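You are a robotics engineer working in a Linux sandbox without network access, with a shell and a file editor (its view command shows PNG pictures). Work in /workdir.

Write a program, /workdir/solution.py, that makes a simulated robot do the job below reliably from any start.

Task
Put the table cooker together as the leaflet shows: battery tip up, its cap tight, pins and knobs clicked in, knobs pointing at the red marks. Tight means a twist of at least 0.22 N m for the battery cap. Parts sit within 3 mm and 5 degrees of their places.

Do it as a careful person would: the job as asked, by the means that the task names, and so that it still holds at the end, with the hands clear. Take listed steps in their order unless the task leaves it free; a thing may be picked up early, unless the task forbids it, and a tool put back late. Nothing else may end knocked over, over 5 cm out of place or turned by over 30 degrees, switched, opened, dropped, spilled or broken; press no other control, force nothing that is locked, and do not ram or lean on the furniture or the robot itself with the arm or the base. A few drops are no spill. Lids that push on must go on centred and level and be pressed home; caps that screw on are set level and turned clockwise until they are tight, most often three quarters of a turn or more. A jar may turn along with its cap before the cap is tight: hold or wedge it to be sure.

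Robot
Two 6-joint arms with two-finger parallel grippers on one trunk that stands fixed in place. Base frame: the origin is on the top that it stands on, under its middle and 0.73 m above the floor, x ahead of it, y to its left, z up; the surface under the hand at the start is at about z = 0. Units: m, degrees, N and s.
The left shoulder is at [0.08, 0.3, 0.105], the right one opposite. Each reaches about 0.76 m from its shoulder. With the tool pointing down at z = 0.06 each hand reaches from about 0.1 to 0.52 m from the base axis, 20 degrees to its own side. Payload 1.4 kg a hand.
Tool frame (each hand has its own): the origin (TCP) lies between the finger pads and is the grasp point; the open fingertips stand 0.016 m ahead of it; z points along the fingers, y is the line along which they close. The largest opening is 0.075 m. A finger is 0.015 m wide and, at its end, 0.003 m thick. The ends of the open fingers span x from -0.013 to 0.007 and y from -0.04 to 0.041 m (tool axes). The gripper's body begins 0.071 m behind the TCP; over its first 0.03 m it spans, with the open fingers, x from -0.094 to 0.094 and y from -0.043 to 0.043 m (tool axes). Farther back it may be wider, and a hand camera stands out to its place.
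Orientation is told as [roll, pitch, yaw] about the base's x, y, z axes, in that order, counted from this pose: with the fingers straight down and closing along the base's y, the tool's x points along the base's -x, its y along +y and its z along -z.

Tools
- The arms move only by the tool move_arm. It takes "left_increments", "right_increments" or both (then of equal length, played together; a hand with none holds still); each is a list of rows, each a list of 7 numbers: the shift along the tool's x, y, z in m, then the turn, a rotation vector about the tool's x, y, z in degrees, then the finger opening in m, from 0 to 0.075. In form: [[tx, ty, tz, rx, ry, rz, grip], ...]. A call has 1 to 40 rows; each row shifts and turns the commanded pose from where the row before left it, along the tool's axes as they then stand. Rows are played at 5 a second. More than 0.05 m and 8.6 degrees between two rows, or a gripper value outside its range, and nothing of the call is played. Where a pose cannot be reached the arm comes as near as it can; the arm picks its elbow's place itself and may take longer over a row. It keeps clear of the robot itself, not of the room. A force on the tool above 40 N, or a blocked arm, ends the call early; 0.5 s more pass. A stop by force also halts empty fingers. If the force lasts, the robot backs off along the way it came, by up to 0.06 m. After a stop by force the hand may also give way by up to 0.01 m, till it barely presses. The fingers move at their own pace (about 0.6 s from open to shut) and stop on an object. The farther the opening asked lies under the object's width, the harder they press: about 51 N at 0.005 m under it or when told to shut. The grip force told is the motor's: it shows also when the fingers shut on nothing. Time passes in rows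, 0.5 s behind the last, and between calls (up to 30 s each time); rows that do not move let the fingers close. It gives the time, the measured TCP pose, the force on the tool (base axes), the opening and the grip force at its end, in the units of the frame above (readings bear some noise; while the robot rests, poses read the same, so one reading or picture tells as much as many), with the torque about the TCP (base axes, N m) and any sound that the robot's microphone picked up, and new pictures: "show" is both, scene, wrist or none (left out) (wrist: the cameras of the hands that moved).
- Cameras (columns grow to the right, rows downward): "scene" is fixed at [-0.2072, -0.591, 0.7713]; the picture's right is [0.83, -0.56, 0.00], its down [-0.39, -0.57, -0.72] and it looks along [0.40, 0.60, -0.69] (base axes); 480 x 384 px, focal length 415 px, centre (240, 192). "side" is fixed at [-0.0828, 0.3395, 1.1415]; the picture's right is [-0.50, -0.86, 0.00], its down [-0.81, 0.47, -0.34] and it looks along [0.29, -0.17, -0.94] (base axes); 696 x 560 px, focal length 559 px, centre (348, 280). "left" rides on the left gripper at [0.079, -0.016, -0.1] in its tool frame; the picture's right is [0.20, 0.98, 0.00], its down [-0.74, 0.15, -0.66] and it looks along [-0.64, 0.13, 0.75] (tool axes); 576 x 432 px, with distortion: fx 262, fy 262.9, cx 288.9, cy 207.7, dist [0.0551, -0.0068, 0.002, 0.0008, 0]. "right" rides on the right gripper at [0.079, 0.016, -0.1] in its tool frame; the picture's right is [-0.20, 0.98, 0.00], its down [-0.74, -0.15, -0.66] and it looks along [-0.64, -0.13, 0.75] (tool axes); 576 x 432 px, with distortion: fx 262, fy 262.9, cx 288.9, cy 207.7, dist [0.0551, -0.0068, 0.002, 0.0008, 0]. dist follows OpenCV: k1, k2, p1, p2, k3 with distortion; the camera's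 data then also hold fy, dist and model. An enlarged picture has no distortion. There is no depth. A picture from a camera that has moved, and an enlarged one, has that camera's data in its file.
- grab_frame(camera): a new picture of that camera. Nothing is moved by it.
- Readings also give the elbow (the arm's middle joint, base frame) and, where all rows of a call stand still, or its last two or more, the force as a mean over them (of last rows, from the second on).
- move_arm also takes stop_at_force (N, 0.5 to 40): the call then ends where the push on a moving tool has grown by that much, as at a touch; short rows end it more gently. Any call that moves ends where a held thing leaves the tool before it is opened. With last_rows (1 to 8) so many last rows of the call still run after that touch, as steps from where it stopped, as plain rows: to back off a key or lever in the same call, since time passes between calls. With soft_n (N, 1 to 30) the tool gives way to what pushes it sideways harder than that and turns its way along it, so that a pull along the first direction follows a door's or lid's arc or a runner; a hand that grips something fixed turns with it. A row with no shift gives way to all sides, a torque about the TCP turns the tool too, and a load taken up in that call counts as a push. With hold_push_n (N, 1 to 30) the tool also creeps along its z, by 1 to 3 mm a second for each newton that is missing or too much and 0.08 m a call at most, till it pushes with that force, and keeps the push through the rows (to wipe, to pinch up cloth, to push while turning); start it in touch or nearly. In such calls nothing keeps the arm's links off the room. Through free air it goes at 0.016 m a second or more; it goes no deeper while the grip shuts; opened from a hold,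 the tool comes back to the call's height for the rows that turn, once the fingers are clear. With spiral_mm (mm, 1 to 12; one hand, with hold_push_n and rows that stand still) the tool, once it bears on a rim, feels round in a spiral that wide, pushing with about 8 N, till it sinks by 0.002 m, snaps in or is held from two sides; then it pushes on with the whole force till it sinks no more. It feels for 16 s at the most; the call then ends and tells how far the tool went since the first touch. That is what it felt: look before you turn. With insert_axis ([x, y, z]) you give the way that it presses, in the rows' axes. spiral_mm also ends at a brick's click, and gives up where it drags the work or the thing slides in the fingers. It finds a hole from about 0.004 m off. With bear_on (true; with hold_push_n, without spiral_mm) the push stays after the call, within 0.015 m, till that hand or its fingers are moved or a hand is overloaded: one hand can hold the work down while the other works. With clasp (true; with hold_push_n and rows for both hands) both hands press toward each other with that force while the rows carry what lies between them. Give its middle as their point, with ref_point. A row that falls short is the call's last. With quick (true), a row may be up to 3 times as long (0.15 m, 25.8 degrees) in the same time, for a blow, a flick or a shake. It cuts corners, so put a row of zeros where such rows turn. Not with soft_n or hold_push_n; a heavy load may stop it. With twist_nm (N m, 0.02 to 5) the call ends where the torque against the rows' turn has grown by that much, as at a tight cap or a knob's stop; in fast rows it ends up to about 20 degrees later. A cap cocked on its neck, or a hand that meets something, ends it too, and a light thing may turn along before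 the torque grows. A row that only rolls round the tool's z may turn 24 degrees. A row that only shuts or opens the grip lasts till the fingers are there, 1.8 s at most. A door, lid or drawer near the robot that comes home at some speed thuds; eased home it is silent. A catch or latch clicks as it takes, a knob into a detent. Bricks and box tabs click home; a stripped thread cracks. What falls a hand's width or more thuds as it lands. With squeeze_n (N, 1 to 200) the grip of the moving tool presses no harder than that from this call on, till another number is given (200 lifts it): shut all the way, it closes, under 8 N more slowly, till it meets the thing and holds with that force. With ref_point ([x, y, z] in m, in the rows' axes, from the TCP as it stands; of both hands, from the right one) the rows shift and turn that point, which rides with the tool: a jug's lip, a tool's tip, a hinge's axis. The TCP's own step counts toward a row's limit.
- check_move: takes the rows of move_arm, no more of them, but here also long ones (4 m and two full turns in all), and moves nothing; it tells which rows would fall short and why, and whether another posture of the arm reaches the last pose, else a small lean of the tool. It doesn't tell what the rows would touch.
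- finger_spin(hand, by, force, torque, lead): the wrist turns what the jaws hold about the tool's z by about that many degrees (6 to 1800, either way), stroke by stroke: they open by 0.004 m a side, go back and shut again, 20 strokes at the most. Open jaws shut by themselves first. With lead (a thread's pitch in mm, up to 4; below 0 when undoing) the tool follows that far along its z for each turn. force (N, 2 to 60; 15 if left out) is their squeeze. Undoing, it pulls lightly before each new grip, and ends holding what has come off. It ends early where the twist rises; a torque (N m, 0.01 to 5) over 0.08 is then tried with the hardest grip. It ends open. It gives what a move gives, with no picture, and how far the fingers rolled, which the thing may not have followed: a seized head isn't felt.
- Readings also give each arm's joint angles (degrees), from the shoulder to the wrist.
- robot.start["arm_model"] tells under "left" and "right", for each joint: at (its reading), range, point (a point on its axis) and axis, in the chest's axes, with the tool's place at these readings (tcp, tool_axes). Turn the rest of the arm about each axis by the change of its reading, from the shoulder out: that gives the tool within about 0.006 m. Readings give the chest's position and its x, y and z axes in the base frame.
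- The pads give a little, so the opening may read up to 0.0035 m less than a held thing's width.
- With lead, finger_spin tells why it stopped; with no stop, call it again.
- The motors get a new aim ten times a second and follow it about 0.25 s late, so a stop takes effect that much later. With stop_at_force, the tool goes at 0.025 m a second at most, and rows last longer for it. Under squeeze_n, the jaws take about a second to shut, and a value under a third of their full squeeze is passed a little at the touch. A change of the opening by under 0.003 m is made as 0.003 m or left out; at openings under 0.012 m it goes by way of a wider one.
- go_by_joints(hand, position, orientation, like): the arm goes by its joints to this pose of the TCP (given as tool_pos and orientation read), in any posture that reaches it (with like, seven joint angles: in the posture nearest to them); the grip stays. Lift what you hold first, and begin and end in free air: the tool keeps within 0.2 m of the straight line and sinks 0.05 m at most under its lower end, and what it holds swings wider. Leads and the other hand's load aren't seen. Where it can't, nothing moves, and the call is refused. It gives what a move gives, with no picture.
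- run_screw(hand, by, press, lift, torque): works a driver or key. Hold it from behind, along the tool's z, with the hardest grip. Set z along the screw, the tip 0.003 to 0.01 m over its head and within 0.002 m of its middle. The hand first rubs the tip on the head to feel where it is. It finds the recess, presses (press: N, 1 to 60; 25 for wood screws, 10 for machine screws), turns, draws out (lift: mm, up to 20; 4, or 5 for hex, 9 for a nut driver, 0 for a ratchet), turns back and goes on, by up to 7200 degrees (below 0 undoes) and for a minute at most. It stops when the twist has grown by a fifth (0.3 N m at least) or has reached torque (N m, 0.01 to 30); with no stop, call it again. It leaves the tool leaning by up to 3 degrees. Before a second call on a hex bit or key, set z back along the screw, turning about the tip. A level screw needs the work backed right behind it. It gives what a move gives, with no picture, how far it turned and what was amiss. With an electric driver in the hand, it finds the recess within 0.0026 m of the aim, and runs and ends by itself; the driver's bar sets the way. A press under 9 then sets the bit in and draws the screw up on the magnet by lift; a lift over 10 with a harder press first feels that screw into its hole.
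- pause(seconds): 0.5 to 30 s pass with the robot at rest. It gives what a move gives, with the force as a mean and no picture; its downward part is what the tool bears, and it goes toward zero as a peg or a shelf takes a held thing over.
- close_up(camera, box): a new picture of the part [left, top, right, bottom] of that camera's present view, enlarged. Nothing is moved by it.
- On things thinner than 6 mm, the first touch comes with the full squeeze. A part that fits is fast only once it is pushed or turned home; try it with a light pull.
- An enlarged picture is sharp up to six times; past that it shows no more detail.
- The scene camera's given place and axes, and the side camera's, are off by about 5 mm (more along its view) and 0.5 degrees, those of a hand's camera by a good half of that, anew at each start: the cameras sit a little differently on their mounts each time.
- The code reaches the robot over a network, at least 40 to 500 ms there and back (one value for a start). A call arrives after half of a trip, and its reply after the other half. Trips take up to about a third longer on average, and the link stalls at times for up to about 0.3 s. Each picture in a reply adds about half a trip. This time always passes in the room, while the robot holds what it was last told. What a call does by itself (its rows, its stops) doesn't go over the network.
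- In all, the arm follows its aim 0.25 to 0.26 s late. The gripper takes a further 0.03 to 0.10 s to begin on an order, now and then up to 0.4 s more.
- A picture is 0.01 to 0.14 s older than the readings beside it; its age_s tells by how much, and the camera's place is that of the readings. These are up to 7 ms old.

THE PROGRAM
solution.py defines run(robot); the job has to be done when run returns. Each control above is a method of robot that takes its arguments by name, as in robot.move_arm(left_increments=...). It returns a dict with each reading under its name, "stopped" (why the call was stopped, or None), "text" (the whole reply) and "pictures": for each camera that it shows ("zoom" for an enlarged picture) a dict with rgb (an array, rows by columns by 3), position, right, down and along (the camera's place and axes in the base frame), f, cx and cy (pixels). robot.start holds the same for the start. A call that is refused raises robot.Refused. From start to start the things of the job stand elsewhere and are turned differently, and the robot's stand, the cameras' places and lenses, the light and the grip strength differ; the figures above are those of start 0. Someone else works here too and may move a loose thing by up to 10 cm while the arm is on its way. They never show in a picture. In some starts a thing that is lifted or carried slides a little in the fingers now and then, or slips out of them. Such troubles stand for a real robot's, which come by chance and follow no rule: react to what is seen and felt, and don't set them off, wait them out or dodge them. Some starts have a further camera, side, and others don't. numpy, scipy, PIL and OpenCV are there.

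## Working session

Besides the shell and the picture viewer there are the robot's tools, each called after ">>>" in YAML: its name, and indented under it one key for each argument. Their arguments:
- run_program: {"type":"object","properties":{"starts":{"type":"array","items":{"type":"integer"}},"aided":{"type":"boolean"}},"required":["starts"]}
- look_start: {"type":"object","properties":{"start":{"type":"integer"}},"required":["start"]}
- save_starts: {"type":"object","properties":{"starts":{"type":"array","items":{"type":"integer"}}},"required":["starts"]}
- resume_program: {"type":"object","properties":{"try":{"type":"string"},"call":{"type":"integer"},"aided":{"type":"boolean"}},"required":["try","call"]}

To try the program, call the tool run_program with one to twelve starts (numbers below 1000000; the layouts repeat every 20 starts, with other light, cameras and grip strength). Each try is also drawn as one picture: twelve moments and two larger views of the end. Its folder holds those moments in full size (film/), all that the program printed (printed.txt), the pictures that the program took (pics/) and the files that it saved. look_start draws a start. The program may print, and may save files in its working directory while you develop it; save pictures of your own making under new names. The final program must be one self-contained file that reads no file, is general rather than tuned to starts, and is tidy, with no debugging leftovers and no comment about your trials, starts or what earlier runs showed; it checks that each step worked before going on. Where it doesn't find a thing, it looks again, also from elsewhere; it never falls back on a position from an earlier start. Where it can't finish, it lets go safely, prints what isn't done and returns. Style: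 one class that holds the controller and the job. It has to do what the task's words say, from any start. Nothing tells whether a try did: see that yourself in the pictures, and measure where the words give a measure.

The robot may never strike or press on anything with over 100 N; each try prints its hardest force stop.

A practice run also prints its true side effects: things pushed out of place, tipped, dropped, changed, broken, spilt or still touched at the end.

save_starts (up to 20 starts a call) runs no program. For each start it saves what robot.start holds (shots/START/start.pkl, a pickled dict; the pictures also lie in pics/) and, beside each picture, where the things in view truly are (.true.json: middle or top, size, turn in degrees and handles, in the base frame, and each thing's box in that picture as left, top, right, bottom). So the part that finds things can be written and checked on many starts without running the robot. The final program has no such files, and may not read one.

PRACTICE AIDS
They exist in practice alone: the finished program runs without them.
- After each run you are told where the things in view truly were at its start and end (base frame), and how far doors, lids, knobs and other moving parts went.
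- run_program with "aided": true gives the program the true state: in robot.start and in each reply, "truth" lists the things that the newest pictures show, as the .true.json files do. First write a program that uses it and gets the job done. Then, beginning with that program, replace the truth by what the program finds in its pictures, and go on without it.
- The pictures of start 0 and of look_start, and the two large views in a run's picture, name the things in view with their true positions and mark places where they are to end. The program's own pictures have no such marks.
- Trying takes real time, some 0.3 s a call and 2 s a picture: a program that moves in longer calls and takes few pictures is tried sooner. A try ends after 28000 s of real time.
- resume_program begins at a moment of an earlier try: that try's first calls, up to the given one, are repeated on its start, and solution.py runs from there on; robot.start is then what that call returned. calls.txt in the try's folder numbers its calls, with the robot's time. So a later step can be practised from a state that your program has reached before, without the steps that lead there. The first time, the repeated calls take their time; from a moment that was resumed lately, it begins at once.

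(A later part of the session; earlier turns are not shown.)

View /tmp/a.png

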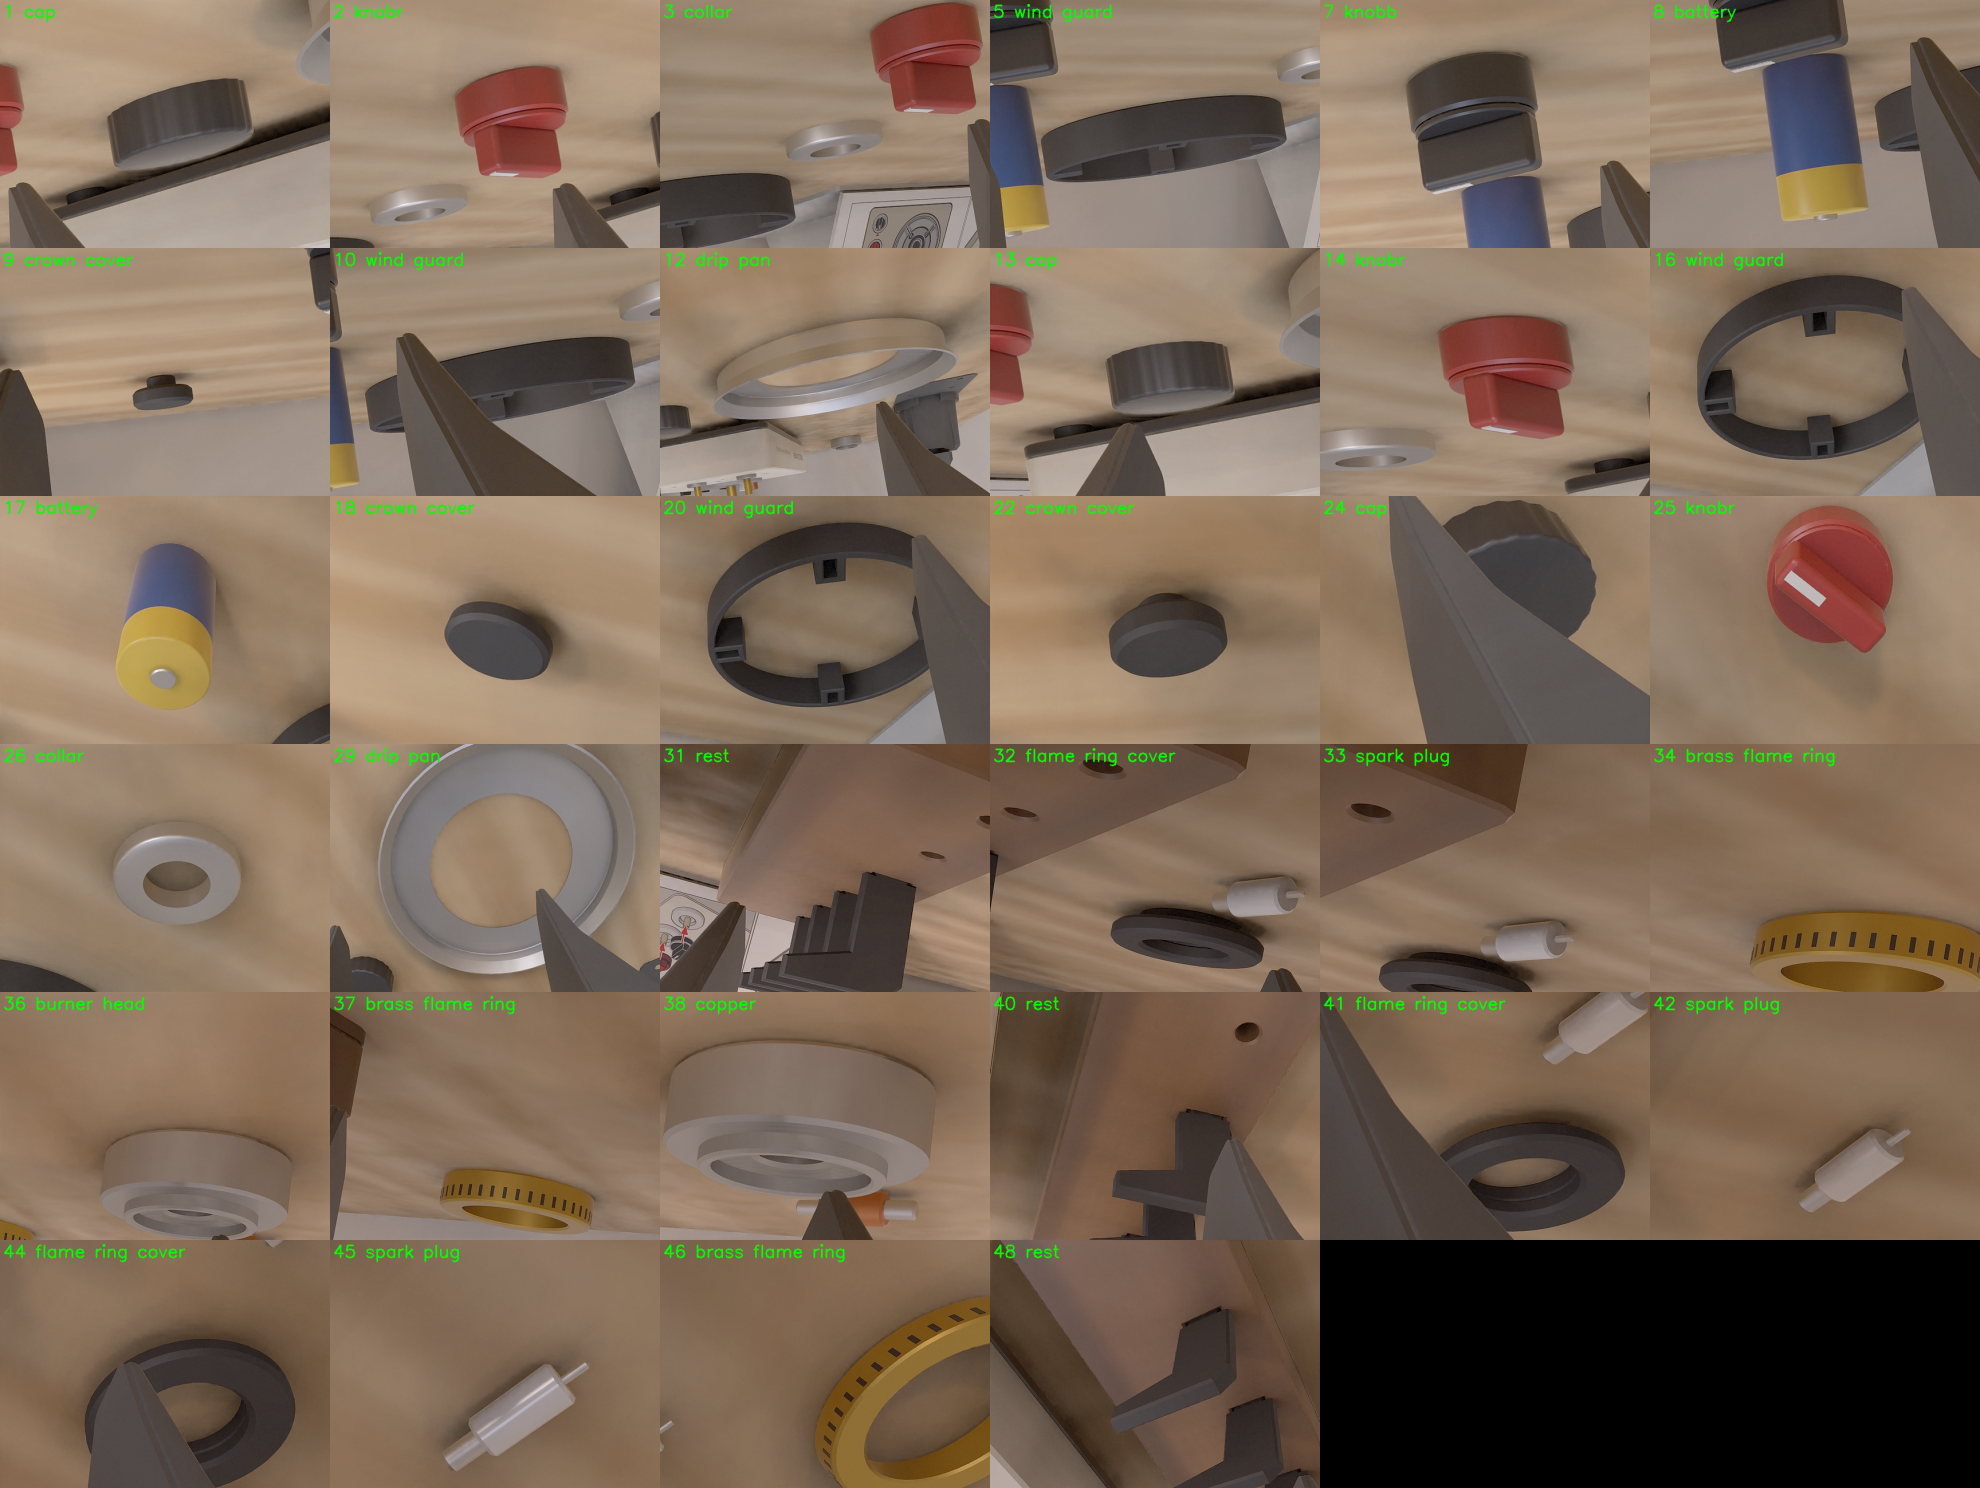

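```bash
cd /workdir; ls; ls dev runs; wc -l dev/*.py
```

```text
dev
pics
runs
shots
solution.py
start0
dev:
V16.pkl
__pycache__
cal1.py
cal2.py
ex.py
geo.py
kin.py
m_cooker.py
shape.py
show.py

runs:
002_start3
003_start16
004_start2
004_start3
005_start16
006_start13
007_start2
   13 dev/cal1.py
   26 dev/cal2.py
   52 dev/ex.py
  142 dev/geo.py
   68 dev/kin.py
   12 dev/m_cooker.py
   35 dev/shape.py
   18 dev/show.py
  366 total
```

```bash
cd /workdir; cat dev/kin.py; cat dev/geo.py
```

```text
import numpy as np, cv2
from scipy.spatial.transform import Rotation as Rot
DOWN=np.diag([-1.,1.,-1.])
BASE={'left':np.array([.06,.3,.105]),'right':np.array([.06,-.3,.105])}
UPPER,FORE,WRIST,BEND=.264,.2522,.074,np.radians(13.76)
W_TOOL=np.array([-.044,0,-.1663])
LO=np.radians([-173,-88,2,-88,-88,-118]);HI=np.radians([148,118,175,88,88,118])
def rot(v): return Rot.from_rotvec(v).as_matrix()
def rotvec(R): return Rot.from_matrix(R).as_rotvec()
def pose(R=None,p=(0,0,0)):
    p=np.asarray(p,float)
    R=np.eye(3) if R is None else np.asarray(R)
    T=np.zeros(np.broadcast_shapes(R.shape[:-2],p.shape[:-1])+(4,4));T[...,:3,:3]=R;T[...,:3,3]=p;T[...,3,3]=1
    return T
def inv(T): return np.linalg.inv(T)
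def apply(T,P): return np.asarray(P)@T[:3,:3].T+T[:3,3]
def axis_rot(k,a):
    a=np.asarray(a,float);R=np.zeros(a.shape+(3,3));i,j=(k+1)%3,(k+2)%3
    R[...,k,k]=1;R[...,i,i]=R[...,j,j]=np.cos(a);R[...,j,i]=np.sin(a);R[...,i,j]=-np.sin(a)
    return R
def rx(a):return axis_rot(0,a)
def ry(a):return axis_rot(1,a)
def rz(a):return axis_rot(2,a)
def joints(r,h):
    a=np.array(r[h+'_joint angles'],float)[[0,1,3,4,5,6]];a[4]-=90
    if h=='left': a[[0,4,5]]*=-1
    return np.radians(a)
def links(h,q):
    """frames: turret, upper arm, forearm, wrist link, wrist head, tool"""
    q=np.asarray(q,float);Z=rz(q[...,0])
    R1=Z@ry(q[...,1]-np.pi/2);p1=BASE[h]+.02*Z[...,0]
    R2=Z@ry(q[...,1]+q[...,2]-np.pi/2-BEND);p2=p1+UPPER*R1[...,0]
    R3=Z@ry(q[...,1]+q[...,2]+q[...,3]-np.pi);p3=p2+FORE*R2[...,0]
    R4=R3@rx(-q[...,4]);p4=p3-WRIST*R3[...,2]
    R5=R4@rz(-q[...,5])@DOWN;p5=p4-R5@W_TOOL
    return [pose(Z,BASE[h]),pose(R1,p1),pose(R2,p2),pose(R3,p3),pose(R4,p4),pose(R5,p5)]
def fk(h,q): return links(h,q)[-1]
def ik(h,T):
    R=T[...,:3,:3];W=T[...,:3,3]+R@W_TOOL-BASE[h]
    q0=np.arctan2(W[...,1],W[...,0]);Z=rz(q0)
    M=np.swapaxes(Z,-1,-2)@R@DOWN
    e=np.arctan2(M[...,0,2],M[...,2,2]);q4=np.arcsin(np.clip(M[...,1,2],-1,1))
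    q5=-np.arctan2(M[...,1,0],M[...,1,1])
    r=np.hypot(W[...,0],W[...,1])-.02+WRIST*np.sin(e);z=W[...,2]+WRIST*np.cos(e)
    c=(r*r+z*z-UPPER**2-FORE**2)/(2*UPPER*FORE);b=np.arccos(np.clip(c,-1,1))
    q1=np.pi/2-np.arctan2(z,r)-np.arctan2(FORE*np.sin(b),UPPER+FORE*np.cos(b));q2=b+BEND
    q=np.stack([q0,q1,q2,e+np.pi-q1-q2,q4,q5],-1)
    margin=np.minimum(np.minimum(q-LO,HI-q).min(-1),np.where(abs(c)<1,b-.15,-1))
    return q,margin
def read_pose(r,h):
    return pose(Rot.from_euler('xyz',r[h+'_orientation'],degrees=True).as_matrix()@DOWN,r[h+'_tool_pos'])
def cam_pose(p):
    R=np.c_[p['right'],p['down'],p['along']];u,_,v=np.linalg.svd(R)
    return pose(u@v,p['position'])
def project(p,X):
    """X in camera frame"""
    x,y=X[...,0]/X[...,2],X[...,1]/X[...,2]
    if p.get('dist') is not None:
        k1,k2,p1,p2,k3=p['dist'];r=x*x+y*y;g=1+r*(k1+r*(k2+r*k3))
        x,y=x*g+2*p1*x*y+p2*(r+2*x*x),y*g+p1*(r+2*y*y)+2*p2*x*y
    return np.stack([p['cx']+p['f']*x,p['cy']+p.get('fy',p['f'])*y],-1)
def unproject(p,uv):
    uv=np.asarray(uv,float);t=(uv-[p['cx'],p['cy']])/[p['f'],p.get('fy',p['f'])];X=np.concatenate([t,np.ones(t.shape[:-1]+(1,))],-1)
    if p.get('dist') is not None:
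        for _ in range(8): X[...,:2]+=(uv-project(p,X))/p['f']*.9
    return X
def down(x,y,z,yaw=0,lean=0,side=0):
    return pose(rz(np.radians(yaw))@ry(-np.radians(lean))@rx(np.radians(side))@DOWN,[x,y,z])
from kin import *
from scipy.spatial import ConvexHull,cKDTree
MM=1e-3
def turned(profile,at=(0,0),smooth=()):
    """Solid of revolution; profile in mm, (radius, height) counter-clockwise; smooth: vertices that show only as outline."""
    P=np.array(profile,float)*MM
    return dict(profile=P,at=np.array([*at,0.])*MM,sharp=[i not in smooth for i in range(len(P))])
def block(points,sharp=True):
    P=np.array(points,float)*MM;hull=ConvexHull(P);E=[]
    for i,(tri,nb) in enumerate(zip(hull.simplices,hull.neighbors)):
        for k in range(3):
            a,b=hull.equations[i,:3],hull.equations[nb[k],:3]
            if nb[k]>i and a@b<.9999: E.append([P[tri[k-1]],P[tri[k-2]],a,b])
    return dict(planes=np.unique(hull.equations.round(7),axis=0),edges=np.array(E),sharp=sharp,points=P)
def mark(points):
    P=np.array(points,float)*MM;up=np.tile([0,0,1.],(len(P),1))
    return dict(edges=np.stack([P,np.roll(P,1,0),up,up],1),sharp=None)
def outline(solids,eye,step):
    """points, tangents on the edges that may show from eye"""
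    Ps,Ts,Is=[],[],[]
    for k,s in enumerate(solids):
        if 'profile' in s:
            V=s['profile'];c=eye-s['at'];D=np.roll(V,-1,0)-V;L=np.linalg.norm(D,axis=1);N=np.c_[D[:,1],-D[:,0]]/np.maximum(L,1e-9)[:,None]
            for i,(r,z) in enumerate(V):
                if r>0:
                    n=max(int(2*np.pi*r/step),12);a=np.arange(n)*2*np.pi/n;U=np.c_[np.cos(a),np.sin(a),0*a]
                    f0,f1=[m[0]*(U@c-r)+m[1]*(c[2]-z)>0 for m in (N[i-1],N[i])]
                    U=U[(f0|f1) if s['sharp'][i] else (f0^f1)]
                    Ps.append(s['at']+U*r+[0,0,z]);Ts.append(U[:,[1,0,2]]*[-1,1,0]);Is.append(np.full(len(U),k*100+i))
                if abs(D[i,1])>1.2*MM and r+V[(i+1)%len(V),0]>0:
                    g=(r-N[i,1]*(c[2]-z)/N[i,0])/np.hypot(*c[:2])
                    if abs(g)<1:
                        n=int(L[i]/step)+1;t=(np.arange(n)+.5)/n
                        for a in np.arctan2(c[1],c[0])+np.array([1,-1])*np.arccos(g):
                            B=np.array([[np.cos(a),np.sin(a),0],[0,0,1]])
                            Ps.append(s['at']+(V[i]+t[:,None]*D[i])@B);Ts.append(np.tile(D[i]@B/L[i],(n,1)));Is.append(np.full(n,k*100+50+i))
        else:
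            E=s['edges'];f0,f1=[((eye-E[:,0])*E[:,j]).sum(1)>0 for j in (2,3)]
            crease=s['sharp'] is None or s['sharp'] and (E[:,2]*E[:,3]).sum(1)<.9
            for i in np.flatnonzero((f0^f1)|(f0&crease)):
                a,b=E[i,:2];L=np.linalg.norm(b-a);n=int(L/step+.5)
                Ps.append(a+((np.arange(n)+.5)/max(n,1))[:,None]*(b-a));Ts.append(np.tile((b-a)/L,(n,1)));Is.append(np.full(n,k*100+i%100))
    return np.vstack(Ps),np.vstack(Ts),np.concatenate(Is)
def cast(solids,O,D,near=0.,far=1.):
    """first hit of rays O+t D in (near, far): t and index of the solid"""
    D=np.asarray(D);O=np.broadcast_to(O,D.shape);best=np.full(len(D),np.inf);who=np.full(len(D),-1)
    near=np.broadcast_to(near,len(D))[:,None]
    with np.errstate(all='ignore'):
      for k,s in enumerate(solids):
        if 'profile' in s:
            V=s['profile'];d=np.roll(V,-1,0)-V;o=O-s['at'];flat=abs(d[:,1])<1e-7
            A=(D[:,:2]**2).sum(1)[:,None];B=(o[:,:2]*D[:,:2]).sum(1)[:,None];C=(o[:,:2]**2).sum(1)[:,None];oz,dz=o[:,2:],D[:,2:]
            t=(V[flat,1]-oz)/dz;u=(np.sqrt(A*t*t+2*B*t+C)-V[flat,0])/d[flat,0];hits=[np.where((u>=0)&(u<=1),t,np.inf)]
            v,e=V[~flat],d[~flat];m=e[:,0]/e[:,1];r0=v[:,0]+m*(oz-v[:,1]);r1=m*dz
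            a,b,c=A-r1*r1,B-r0*r1,C-r0*r0;root=np.sqrt(b*b-a*c)
            for t in ((-b-root)/a,(-b+root)/a):
                u=(oz+t*dz-v[:,1])/e[:,1];hits.append(np.where((u>=0)&(u<=1)&(root>1e-7),t,np.inf))
            t=np.hstack(hits);t=np.where((t>near)&(t<far),t,np.inf).min(1)
        elif 'planes' in s:
            n=D@s['planes'][:,:3].T;t=-(O@s['planes'][:,:3].T+s['planes'][:,3])/n
            t0=np.maximum(np.where(n<0,t,-np.inf).max(1),near[:,0]);t1=np.where(n>=0,t,np.inf).min(1)
            t=np.where((t0<t1-1e-5)&(t0<far),t0,np.inf)
        else: continue
        who[t<best]=k;best=np.minimum(best,t)
    return best,who
def visible(solids,P,eye):
    D=eye-P;return np.isinf(cast(solids,P,D,.25*MM/np.linalg.norm(D,axis=1))[0])
def nudge(T,d): return T@pose(rot(d[3:]),d[:3])
def offset(A,B):
    D=inv(A)@B;return np.concatenate([D[...,:3,3],rotvec(D[...,:3,:3])],-1)
def edges_in(pic,solids,T,others=(),px=5,margin=4):
    """T: object in camera frame. others: (solids, pose in camera frame)."""
    eye=inv(T)[:3,3];step=px*max(np.linalg.norm(eye-solids[0].get('at',0)),.05)/pic['f']
    P,t,I=outline(solids,eye,step);X=apply(T,P);uv=project(pic,X);H,W=pic['rgb'].shape[:2]
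    k=(X[:,2]>.02)&(uv>margin).all(1)&(uv<[W-margin,H-margin]).all(1)&(np.hypot(X[:,0],X[:,1])<1.6*X[:,2])
    P,t,I=P[k],t[k],I[k];k=visible(solids,P,eye)
    for S,U in others:
        U=inv(U);k&=visible(S,apply(U@T,P),U[:3,3])
    return P[k],t[k],I[k]
def linear(pic,T,P,t):
    X=apply(T,P);uv=project(pic,X);e=1e-5
    G=np.stack([(project(pic,X+e*T[:3,k])-uv)/e for k in range(3)],-1)
    d=np.einsum('nij,nj->ni',G,t);n=np.c_[-d[:,1],d[:,0]]/np.linalg.norm(d,axis=1)[:,None]
    g=np.einsum('ni,nij->nj',n,G)
    return uv,n,np.c_[g,np.cross(P,g)]
def tones(pic):
    if 'tones' not in pic: pic['tones']=np.log(pic['rgb'].astype(np.float32)+20)
    return pic['tones']
def profiles(pic,uv,n,reach,blur):
    """edge strength along the normals"""
    d=np.arange(-reach-3,reach+4,dtype=np.float32);out=0
    img=tones(pic) if blur<.3 else pic.setdefault(('blur',blur),cv2.GaussianBlur(tones(pic),(0,0),blur))
    for a in (-1.5,0,1.5):
        Q=((uv+a*n[:,::-1]*[1,-1])[:,None]+d[:,None]*n[:,None]).astype(np.float32)-.5
        out=out+cv2.remap(img,Q[...,0],Q[...,1],cv2.INTER_LINEAR,borderMode=cv2.BORDER_REPLICATE)/3
    return d[1:-1],np.linalg.norm(out[:,2:]-out[:,:-2],axis=2)/2
def peaks(d,S):
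    a,b,c=S[:,:-2],S[:,1:-1],S[:,2:];top=(b>a)&(b>=c)
    return d[1:-1]+np.where(top,.5*(a-c)/np.minimum(a-2*b+c,-1e-9),0),np.where(top,b*b/(b*b+.025**2),0)
def rivals(uv,n,I,px):
    """offsets along each normal of the other model edges that run alongside"""
    j=cKDTree(uv).query(uv,min(16,len(uv)))[1];D=uv[j]-uv[:,None];o=(D*n[:,None]).sum(2)
    along=abs(D[...,0]*n[:,None,1]-D[...,1]*n[:,None,0])
    ok=(I[j]!=I[:,None])&(abs((n[j]*n[:,None]).sum(2))>.9)&(along<.6*px)
    o=np.where(ok,o,1e3);return np.take_along_axis(o,np.argsort(abs(o),1)[:,:3],1)
def fit(pic,solids,T,sigma,others=(),widths=(8,5,3,2,1.2,.8),prior=None,px=5):
    prior=T if prior is None else prior;L0=np.diag(1/np.asarray(sigma)**2)
    for w in widths:
        P,t,I=edges_in(pic,solids,T,others,px)
        if len(P)<12: return None
        uv,n,J=linear(pic,T,P,t);pos,st=peaks(*profiles(pic,uv,n,int(3*w+2),.7 if w<3 else 1.2))
        j=np.argsort(-st*np.exp(-.12*(pos/w)**2),1)[:,:4];pos,st=np.take_along_axis(pos,j,1),np.take_along_axis(st,j,1)
        o=rivals(uv,n,I,px);d=np.zeros(6);d0=offset(prior,T)
        for _ in range(8):
            e=pos-(J@d)[:,None];own=np.exp(-.5*(e/w)**2)
            k=st*own/(own+np.exp(-.5*((e[...,None]-o[:,None])/w)**2).sum(2)+.3)
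            c=k.sum(1)+1e-12;m=(k*pos).sum(1)/c;c=np.minimum(c,.8)
            H=(J.T*c)@J/(w*w*2);d=np.linalg.solve(H+L0,(J.T*c)@m/(w*w*2)-L0@d0)
        T=nudge(T,d)
    return dict(T=T,H=H,score=(st*own).max(1).mean(),P=P,t=t,I=I,res=m-J@d,c=c,J=J,m=m,n=len(P))
def slide(pic,solids,T,reach,others=(),cell=3,best=1):
    """coarse search over picture shifts; returns poses"""
    P,t,I=edges_in(pic,solids,T,others,px=2*cell,margin=-reach//2)
    if len(P)<12: return []
    uv,n,J=linear(pic,T,P,t);img=cv2.resize(cv2.GaussianBlur(tones(pic),(0,0),cell*.6),None,fx=1/cell,fy=1/cell,interpolation=cv2.INTER_AREA)
    gx,gy=cv2.Sobel(img,-1,1,0)/8,cv2.Sobel(img,-1,0,1)/8;m=(gx*gx+gy*gy).sum(2)+.02**2
    R=int(reach/cell)+1;pad=2*R+2;F=[np.pad(x/m,pad) for x in ((gx*gx-gy*gy).sum(2),2*(gx*gy).sum(2),(gx*gx+gy*gy).sum(2))]
    S=np.zeros((2*R+1,2*R+1),np.float32)
    for (u,v),(a,b) in zip((uv/cell).astype(int)+pad,n):
        w=np.s_[v-R:v+R+1,u-R:u+R+1];S+=F[0][w]*(a*a-b*b)+F[1][w]*(2*a*b)+.3*F[2][w]
    S/=len(P);top=(S==cv2.dilate(S,np.ones((5,5))));out=[]
    c=apply(T,P.mean(0));a=unproject(pic,project(pic,c))
    for v,u in sorted(np.argwhere(top),key=lambda i:-S[tuple(i)])[:best]:
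        b=unproject(pic,project(pic,c)+cell*np.array([u-R,v-R]));out.append((S[v,u],a,b))
    return out
def swing(a,b):
    w=np.cross(a,b)/np.linalg.norm(a)/np.linalg.norm(b);return pose(rot(w))
def draw(pic,solids,T,others=(),scale=2,im=None,col=(0,255,0),px=6):
    if im is None: im=cv2.resize(pic['rgb'],None,fx=scale,fy=scale,interpolation=cv2.INTER_CUBIC)
    P,t,I=edges_in(pic,solids,T,others,px=px)
    for u,v in project(pic,apply(T,P))*scale-.5: cv2.circle(im,(int(u*16),int(v*16)),10,col,-1,cv2.LINE_AA,4)
    return im
```

```bash
cd /workdir; cat dev/ex.py; cat dev/shape.py; cat dev/m_cooker.py; cat dev/show.py; cat dev/cal2.py
```

```text
import pickle
from kin import *
class Ex:
    def __init__(s,robot):
        s.robot=robot;s.r=robot.start;s.cmd={h:read_pose(s.r,h) for h in BASE};s.grip={h:.075 for h in BASE};s.log=[]
    def T(s,h): return read_pose(s.r,h)
    def q(s,h): return joints(s.r,h)
    def call(s,name,**k):
        r=getattr(s.robot,name)(**k)
        if 'left_tool_pos' in r: s.r=r
        return r
    def play(s,h,Ts,grip=None,**k):
        if grip is not None: s.grip[h]=grip
        rows=[];A=s.cmd[h]
        for T in Ts:
            D=inv(A)@T;rows.append([*D[:3,3],*np.degrees(rotvec(D[:3,:3])),s.grip[h]]);A=T
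        for i in range(0,len(rows),40):
            r=s.call('move_arm',**{h+'_increments':[[float(x) for x in w] for w in rows[i:i+40]]},**k)
            if r['stopped']:
                print('STOP',r['stopped']);s.cmd[h]=s.T(h);return r
        s.cmd[h]=A;return r
    def line(s,h,T,step=.03,**k):
        A=s.cmd[h];w=rotvec(T[:3,:3]@A[:3,:3].T);d=T[:3,3]-A[:3,3]
        n=int(max(np.linalg.norm(d)/step,np.degrees(np.linalg.norm(w))/8))+1
        return s.play(h,[pose(rot(w*i/n)@A[:3,:3],A[:3,3]+d*i/n) for i in range(1,n+1)],**k)
    def goq(s,h,q,**k):
        q0,_=ik(h,s.cmd[h]);n=1
        while True:
            Ts=fk(h,q0+(q-q0)*np.linspace(0,1,n+1)[:,None]);D=inv(Ts[:-1])@Ts[1:]
            if np.linalg.norm(D[:,:3,3],axis=1).max()<.04 and np.linalg.norm(rotvec(D[:,:3,:3]),axis=1).max()<.14: break
            n+=1
        return s.play(h,Ts[1:],**k)
    def go(s,h,T,**k):
        q,m=ik(h,T)
        if m<0: print('unreachable',T[:3,3],np.degrees(q).round(0));return None
        return s.goq(h,q,**k)
    def keep(s,tag,h,p):
        s.log.append(dict(tag=tag,h=h,pic=p,r={k:v for k,v in s.r.items() if k not in('pictures',)},cmd={a:b.copy() for a,b in s.cmd.items()}))
    def shot(s,cam,tag=''):
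        p=s.call('grab_frame',camera=cam)['pictures'][cam];s.keep(tag,cam,p);s.last=getattr(s,'last',{});s.last[cam]=p;return p
    def zoom(s,cam,box,tag=''):
        p=s.call('close_up',camera=cam,box=[int(b) for b in box])['pictures']['zoom'];p['box']=box;s.keep(tag,cam,p);return p
    def zoom_at(s,cam,X,rad,tag='',C=None):
        p=s.robot.start['pictures'][cam]
        if C is None:
            C=cam_pose(p)
            if cam in BASE: C=s.T(cam)@inv(read_pose(s.robot.start,cam))@C
        Y=apply(inv(C),X);u,v=project(p,Y);H,W=p['rgb'].shape[:2]
        hh=min(max(rad*p['f']/Y[2],H/12),H/2);hw=hh*W/H
        u=np.clip(u,hw,W-hw);v=np.clip(v,hh,H-hh)
        return s.zoom(cam,[u-hw,v-hh,u+hw,v+hh],tag)
    def save(s,name='log.pkl'): pickle.dump(s.log,open(name,'wb'))
from geo import *
from scipy.spatial import cKDTree
def shape_fit(make,th,views,free,widths=(4,3,2,1.5,1.2,1,1),sig=1.,verbose=True,px=4):
    """views: dict(pic,T,sigma,prior,others)"""
    th=dict(th);th0=dict(th)
    for w in widths:
        S=make(th);Sp=[make({**th,k:th[k]+1e-4}) for k in free]
        A=np.eye(len(free))/sig**2;b=-np.array([th[k]-th0[k] for k in free])/sig**2;sc=[]
        for v in views:
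            f=fit(v['pic'],S,v['T'],v['sigma'],v.get('others',()),widths=(w,),prior=v.get('prior'),px=px)
            if f is None: continue
            T0=v['T'];v['T']=f['T'];v['fit']=f;sc.append(f['score'])
            eye=inv(T0)[:3,3];step=px*max(np.linalg.norm(eye-S[0].get('at',0)),.05)/v['pic']['f']
            G=[]
            for Sk in Sp:
                Q=outline(Sk,eye,step)[0];dist,j=cKDTree(Q).query(f['P']);dP=(Q[j]-f['P'])/1e-4;dP[dist>2e-6]=0
                G.append((f['J'][:,:3]*dP).sum(1))
            G=np.array(G).T;c=f['c']/(2*w*w);J=f['J']
            Hpp=(J.T*c)@J+np.diag(1/np.asarray(v['sigma'])**2);Hps=(J.T*c)@G
            A+=(G.T*c)@G-Hps.T@np.linalg.solve(Hpp,Hps);b+=(G.T*c)@f['res']
        d=np.linalg.solve(A,b)*1.3
        for k,x in zip(free,d): th[k]+=x
        if verbose: print(w,'score',np.round(np.mean(sc),3),np.round(np.min(sc),3),'step',np.abs(d).max().round(3))
    sd=np.sqrt(np.diag(np.linalg.inv(A)))
    print(', '.join(f'{k}={th[k]:.2f}' for k in th));print('sd',dict(zip(free,sd.round(2).tolist())))
    return th
def tube(r0,r1,z0,z1,co=0,ci=0,cb=0,cbi=0):
    """profile: outer chamfer top co, inner top ci, outer bottom cb, inner bottom cbi"""
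    P=[(r0,z0+cbi),(r0+cbi,z0)] if cbi else [(r0,z0)]
    P+=[(r1-cb,z0),(r1,z0+cb)] if cb else [(r1,z0)]
    P+=[(r1,z1-co),(r1-co,z1)] if co else [(r1,z1)]
    P+=[(r0+ci,z1),(r0,z1-ci)] if ci else [(r0,z1)]
    return P
def rrect(x0,x1,y0,y1,r,z,n=5):
    return [(x+r*np.cos(a),y+r*np.sin(a),z) for k,(x,y) in enumerate(((x1-r,y1-r),(x0+r,y1-r),(x0+r,y0+r),(x1-r,y0+r))) for a in np.linspace(k,k+1,n)*np.pi/2]
from shape import *
th=dict(top=56,x0=-100,x1=100,y0=-177,y1=93,rc=14,bev=1.5,pr=46,ph=5,pc=1.55,sr=6.8,sh=30.8,sc=1.2,cx=-26,cy=26,wx=-26,wy=-26,kr=6.95,ki=3.05,kh=15,kc=.8,kci=.85,nx=66.1,ny=-137,nr=19.45,ni=17.1,nh=9.2,nc=.45,tx=-4,ty=-137,gx=-62,gy=-137,br=11,bh=4,bc=1,ar=3.9,ah=21.9,ac=.8,m0=23.1,m1=29.1,mw=4.8)
def cooker(t):
    g=type('t',(),t);z=g.top
    S=[turned(tube(0,g.pr,z,z+g.ph,g.pc)),turned(tube(0,g.sr,z+g.ph,z+g.sh,g.sc))]
    S+=[turned(tube(g.ki,g.kr,z+g.ph,z+g.kh,g.kc,g.kci),at) for at in((g.cx,g.cy),(g.wx,g.wy))]
    S+=[turned(tube(g.ni,g.nr,z,z+g.nh,g.nc),(g.nx,g.ny))]
    for x,y in((g.tx,g.ty),(g.gx,g.gy)):
        S+=[turned(tube(0,g.br,z,z+g.bh,g.bc),(x,y)),turned(tube(0,g.ar,z+g.bh,z+g.ah,g.ac),(x,y)),mark([(x+g.m0,y,z),(x+g.m1,y-g.mw,z),(x+g.m1,y+g.mw,z)])]
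    b=g.bev
    S+=[block(rrect(g.x0,g.x1,g.y0,g.y1,g.rc,z-b)+rrect(g.x0+b,g.x1-b,g.y0+b,g.y1-b,g.rc-b,z)+rrect(g.x0,g.x1,g.y0,g.y1,g.rc,8))]
    return S
import cv2,numpy as np
def sheet(ims,name='/tmp/a.png',cols=3,size=None):
    ims=[cv2.resize(i,size,interpolation=cv2.INTER_AREA if size[0]<i.shape[1] else cv2.INTER_CUBIC) if size else i for i in ims]
    H=max(i.shape[0] for i in ims);W=max(i.shape[1] for i in ims)
    ims=[np.pad(i,((0,H-i.shape[0]),(0,W-i.shape[1]),(0,0))) for i in ims]
    while len(ims)%cols: ims.append(np.zeros_like(ims[0]))
    cv2.imwrite(name,np.vstack([np.hstack(ims[j:j+cols]) for j in range(0,len(ims),cols)])[:,:,::-1])
from kin import *
def rectify(pic,T,o,a,b,ra,rb,s=4,grid=10,gamma=.6):
    """T: frame in camera; plane o + u a + v b (mm); u to the right, v upward"""
    u=np.arange(ra[0]*s,ra[1]*s)/s;v=np.arange(rb[1]*s,rb[0]*s,-1)/s;U,V=np.meshgrid(u,v)
    X=(np.array(o)+U[...,None]*a+V[...,None]*b)*1e-3;uv=project(pic,apply(T,X)).astype(np.float32)-.5
    im=cv2.remap((255*(pic['rgb']/255.)**gamma).astype(np.uint8),uv[...,0],uv[...,1],cv2.INTER_CUBIC);ov=im.copy()
    for x in range(int(np.ceil(ra[0]/grid))*grid,ra[1],grid):
        c=int((x-ra[0])*s);cv2.line(ov,(c,0),(c,9999),(255,0,0) if x==0 else(0,255,255),1);cv2.putText(im,str(x),(c+1,12),0,.35,(255,0,0))
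    for y in range(int(np.ceil(rb[0]/grid))*grid,rb[1],grid):
        c=int((rb[1]-y)*s);cv2.line(ov,(0,c),(9999,c),(255,0,0) if y==0 else(0,255,255),1);cv2.putText(im,str(y),(1,c-1),0,.35,(255,0,0))
    return cv2.addWeighted(im,.7,ov,.3,0)
from m_cooker import *;import pickle
from scipy.optimize import least_squares
np.set_printoptions(precision=2,suppress=True,linewidth=170)
V=pickle.load(open('V16.pkl','rb'));h='left'
Tm=np.array([read_pose(v['l']['r'],h) for v in V]);Cm=np.array([cam_pose(v['pic']) for v in V])
Ms=inv(Tm)@Cm;M=nudge(Ms[0],offset(Ms[0],Ms).mean(0));print('mount scatter',offset(M,Ms).std(0)*[1e3,1e3,1e3,57,57,57])
q=ik(h,Cm@inv(M))[0];qc=ik(h,np.array([v['l']['cmd'][h] for v in V]))[0];sg=np.clip((qc-q)/np.radians([.2,.4,.5,.7,.8,1]),-1,1)
Ct=inv(np.array([v['T'] for v in V]))
def torque(q):
    L=links(h,q);com=[(L[1]@[.13,0,0,1],1.0),(L[2]@[.12,0,0,1],1.),(L[3]@[0,0,-.04,1],.45),(L[4]@[0,0,-.02,1],.4),(L[5]@[-.04,0,-.09,1],.8)]
    ax=[L[0][:,:3,2],L[1][:,:3,1],L[2][:,:3,1],L[3][:,:3,1],-L[4][:,:3,0],L[5][:,:3,2]];pt=[l[:,:3,3] for l in L[:5]]+[L[4][:,:3,3]]
    return np.array([sum((np.cross(c[:,:3]-pt[j],[0,0,-9.8*m])*ax[j]).sum(1) for k,(c,m) in enumerate(com) if k+1>=j) for j in range(6)]).T
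tau=torque(q)
def run(use):
    def model(x):
        W=pose(rz(x[3]),x[:3]);dq=x[10:16]+x[16:22]*tau+x[22:28]*sg+x[28:34]*np.tanh(tau/.1)
        return W,fk(h,q+dq)@nudge(M,x[4:10]),dq
    x0=np.zeros(34);x0[:4]=[.361,.382,0,np.radians(1)]
    sd=np.r_[.001,.001,.001,.01,[.003]*3,[.005]*3,[.05]*6,[.02 if 'c' in use else 1e-7]*6,[.02 if 'b' in use else 1e-7]*6,[.02 if 'g' in use else 1e-7]*6]
    def res(y):
        W,C,_=model(x0+y*sd);return np.r_[(offset(C,W@Ct)/([.0004]*3+[.002]*3)).ravel(),y]
    r=least_squares(res,np.zeros(34),loss='soft_l1');x=x0+r.x*sd;W,C,dq=model(x);E=offset(C,W@Ct)
    print(use,'rms',E.std(0)*[1e3,1e3,1e3,57,57,57],'W',x[:3]*1e3,np.degrees(x[3]),'M',x[4:10]*[1e3,1e3,1e3,57,57,57]);print('  off',np.degrees(x[10:16]),'comp',np.degrees(x[16:22]),'back',np.degrees(x[22:28]),'g',np.degrees(x[28:34]))
    return np.degrees(ik(h,W@Ct@inv(nudge(M,x[4:10])))[0]-q)
for u in ('','c','b','cb','cg','cbg'): d=run(u)
print(np.c_[d,sg,tau[:,1:]])
```

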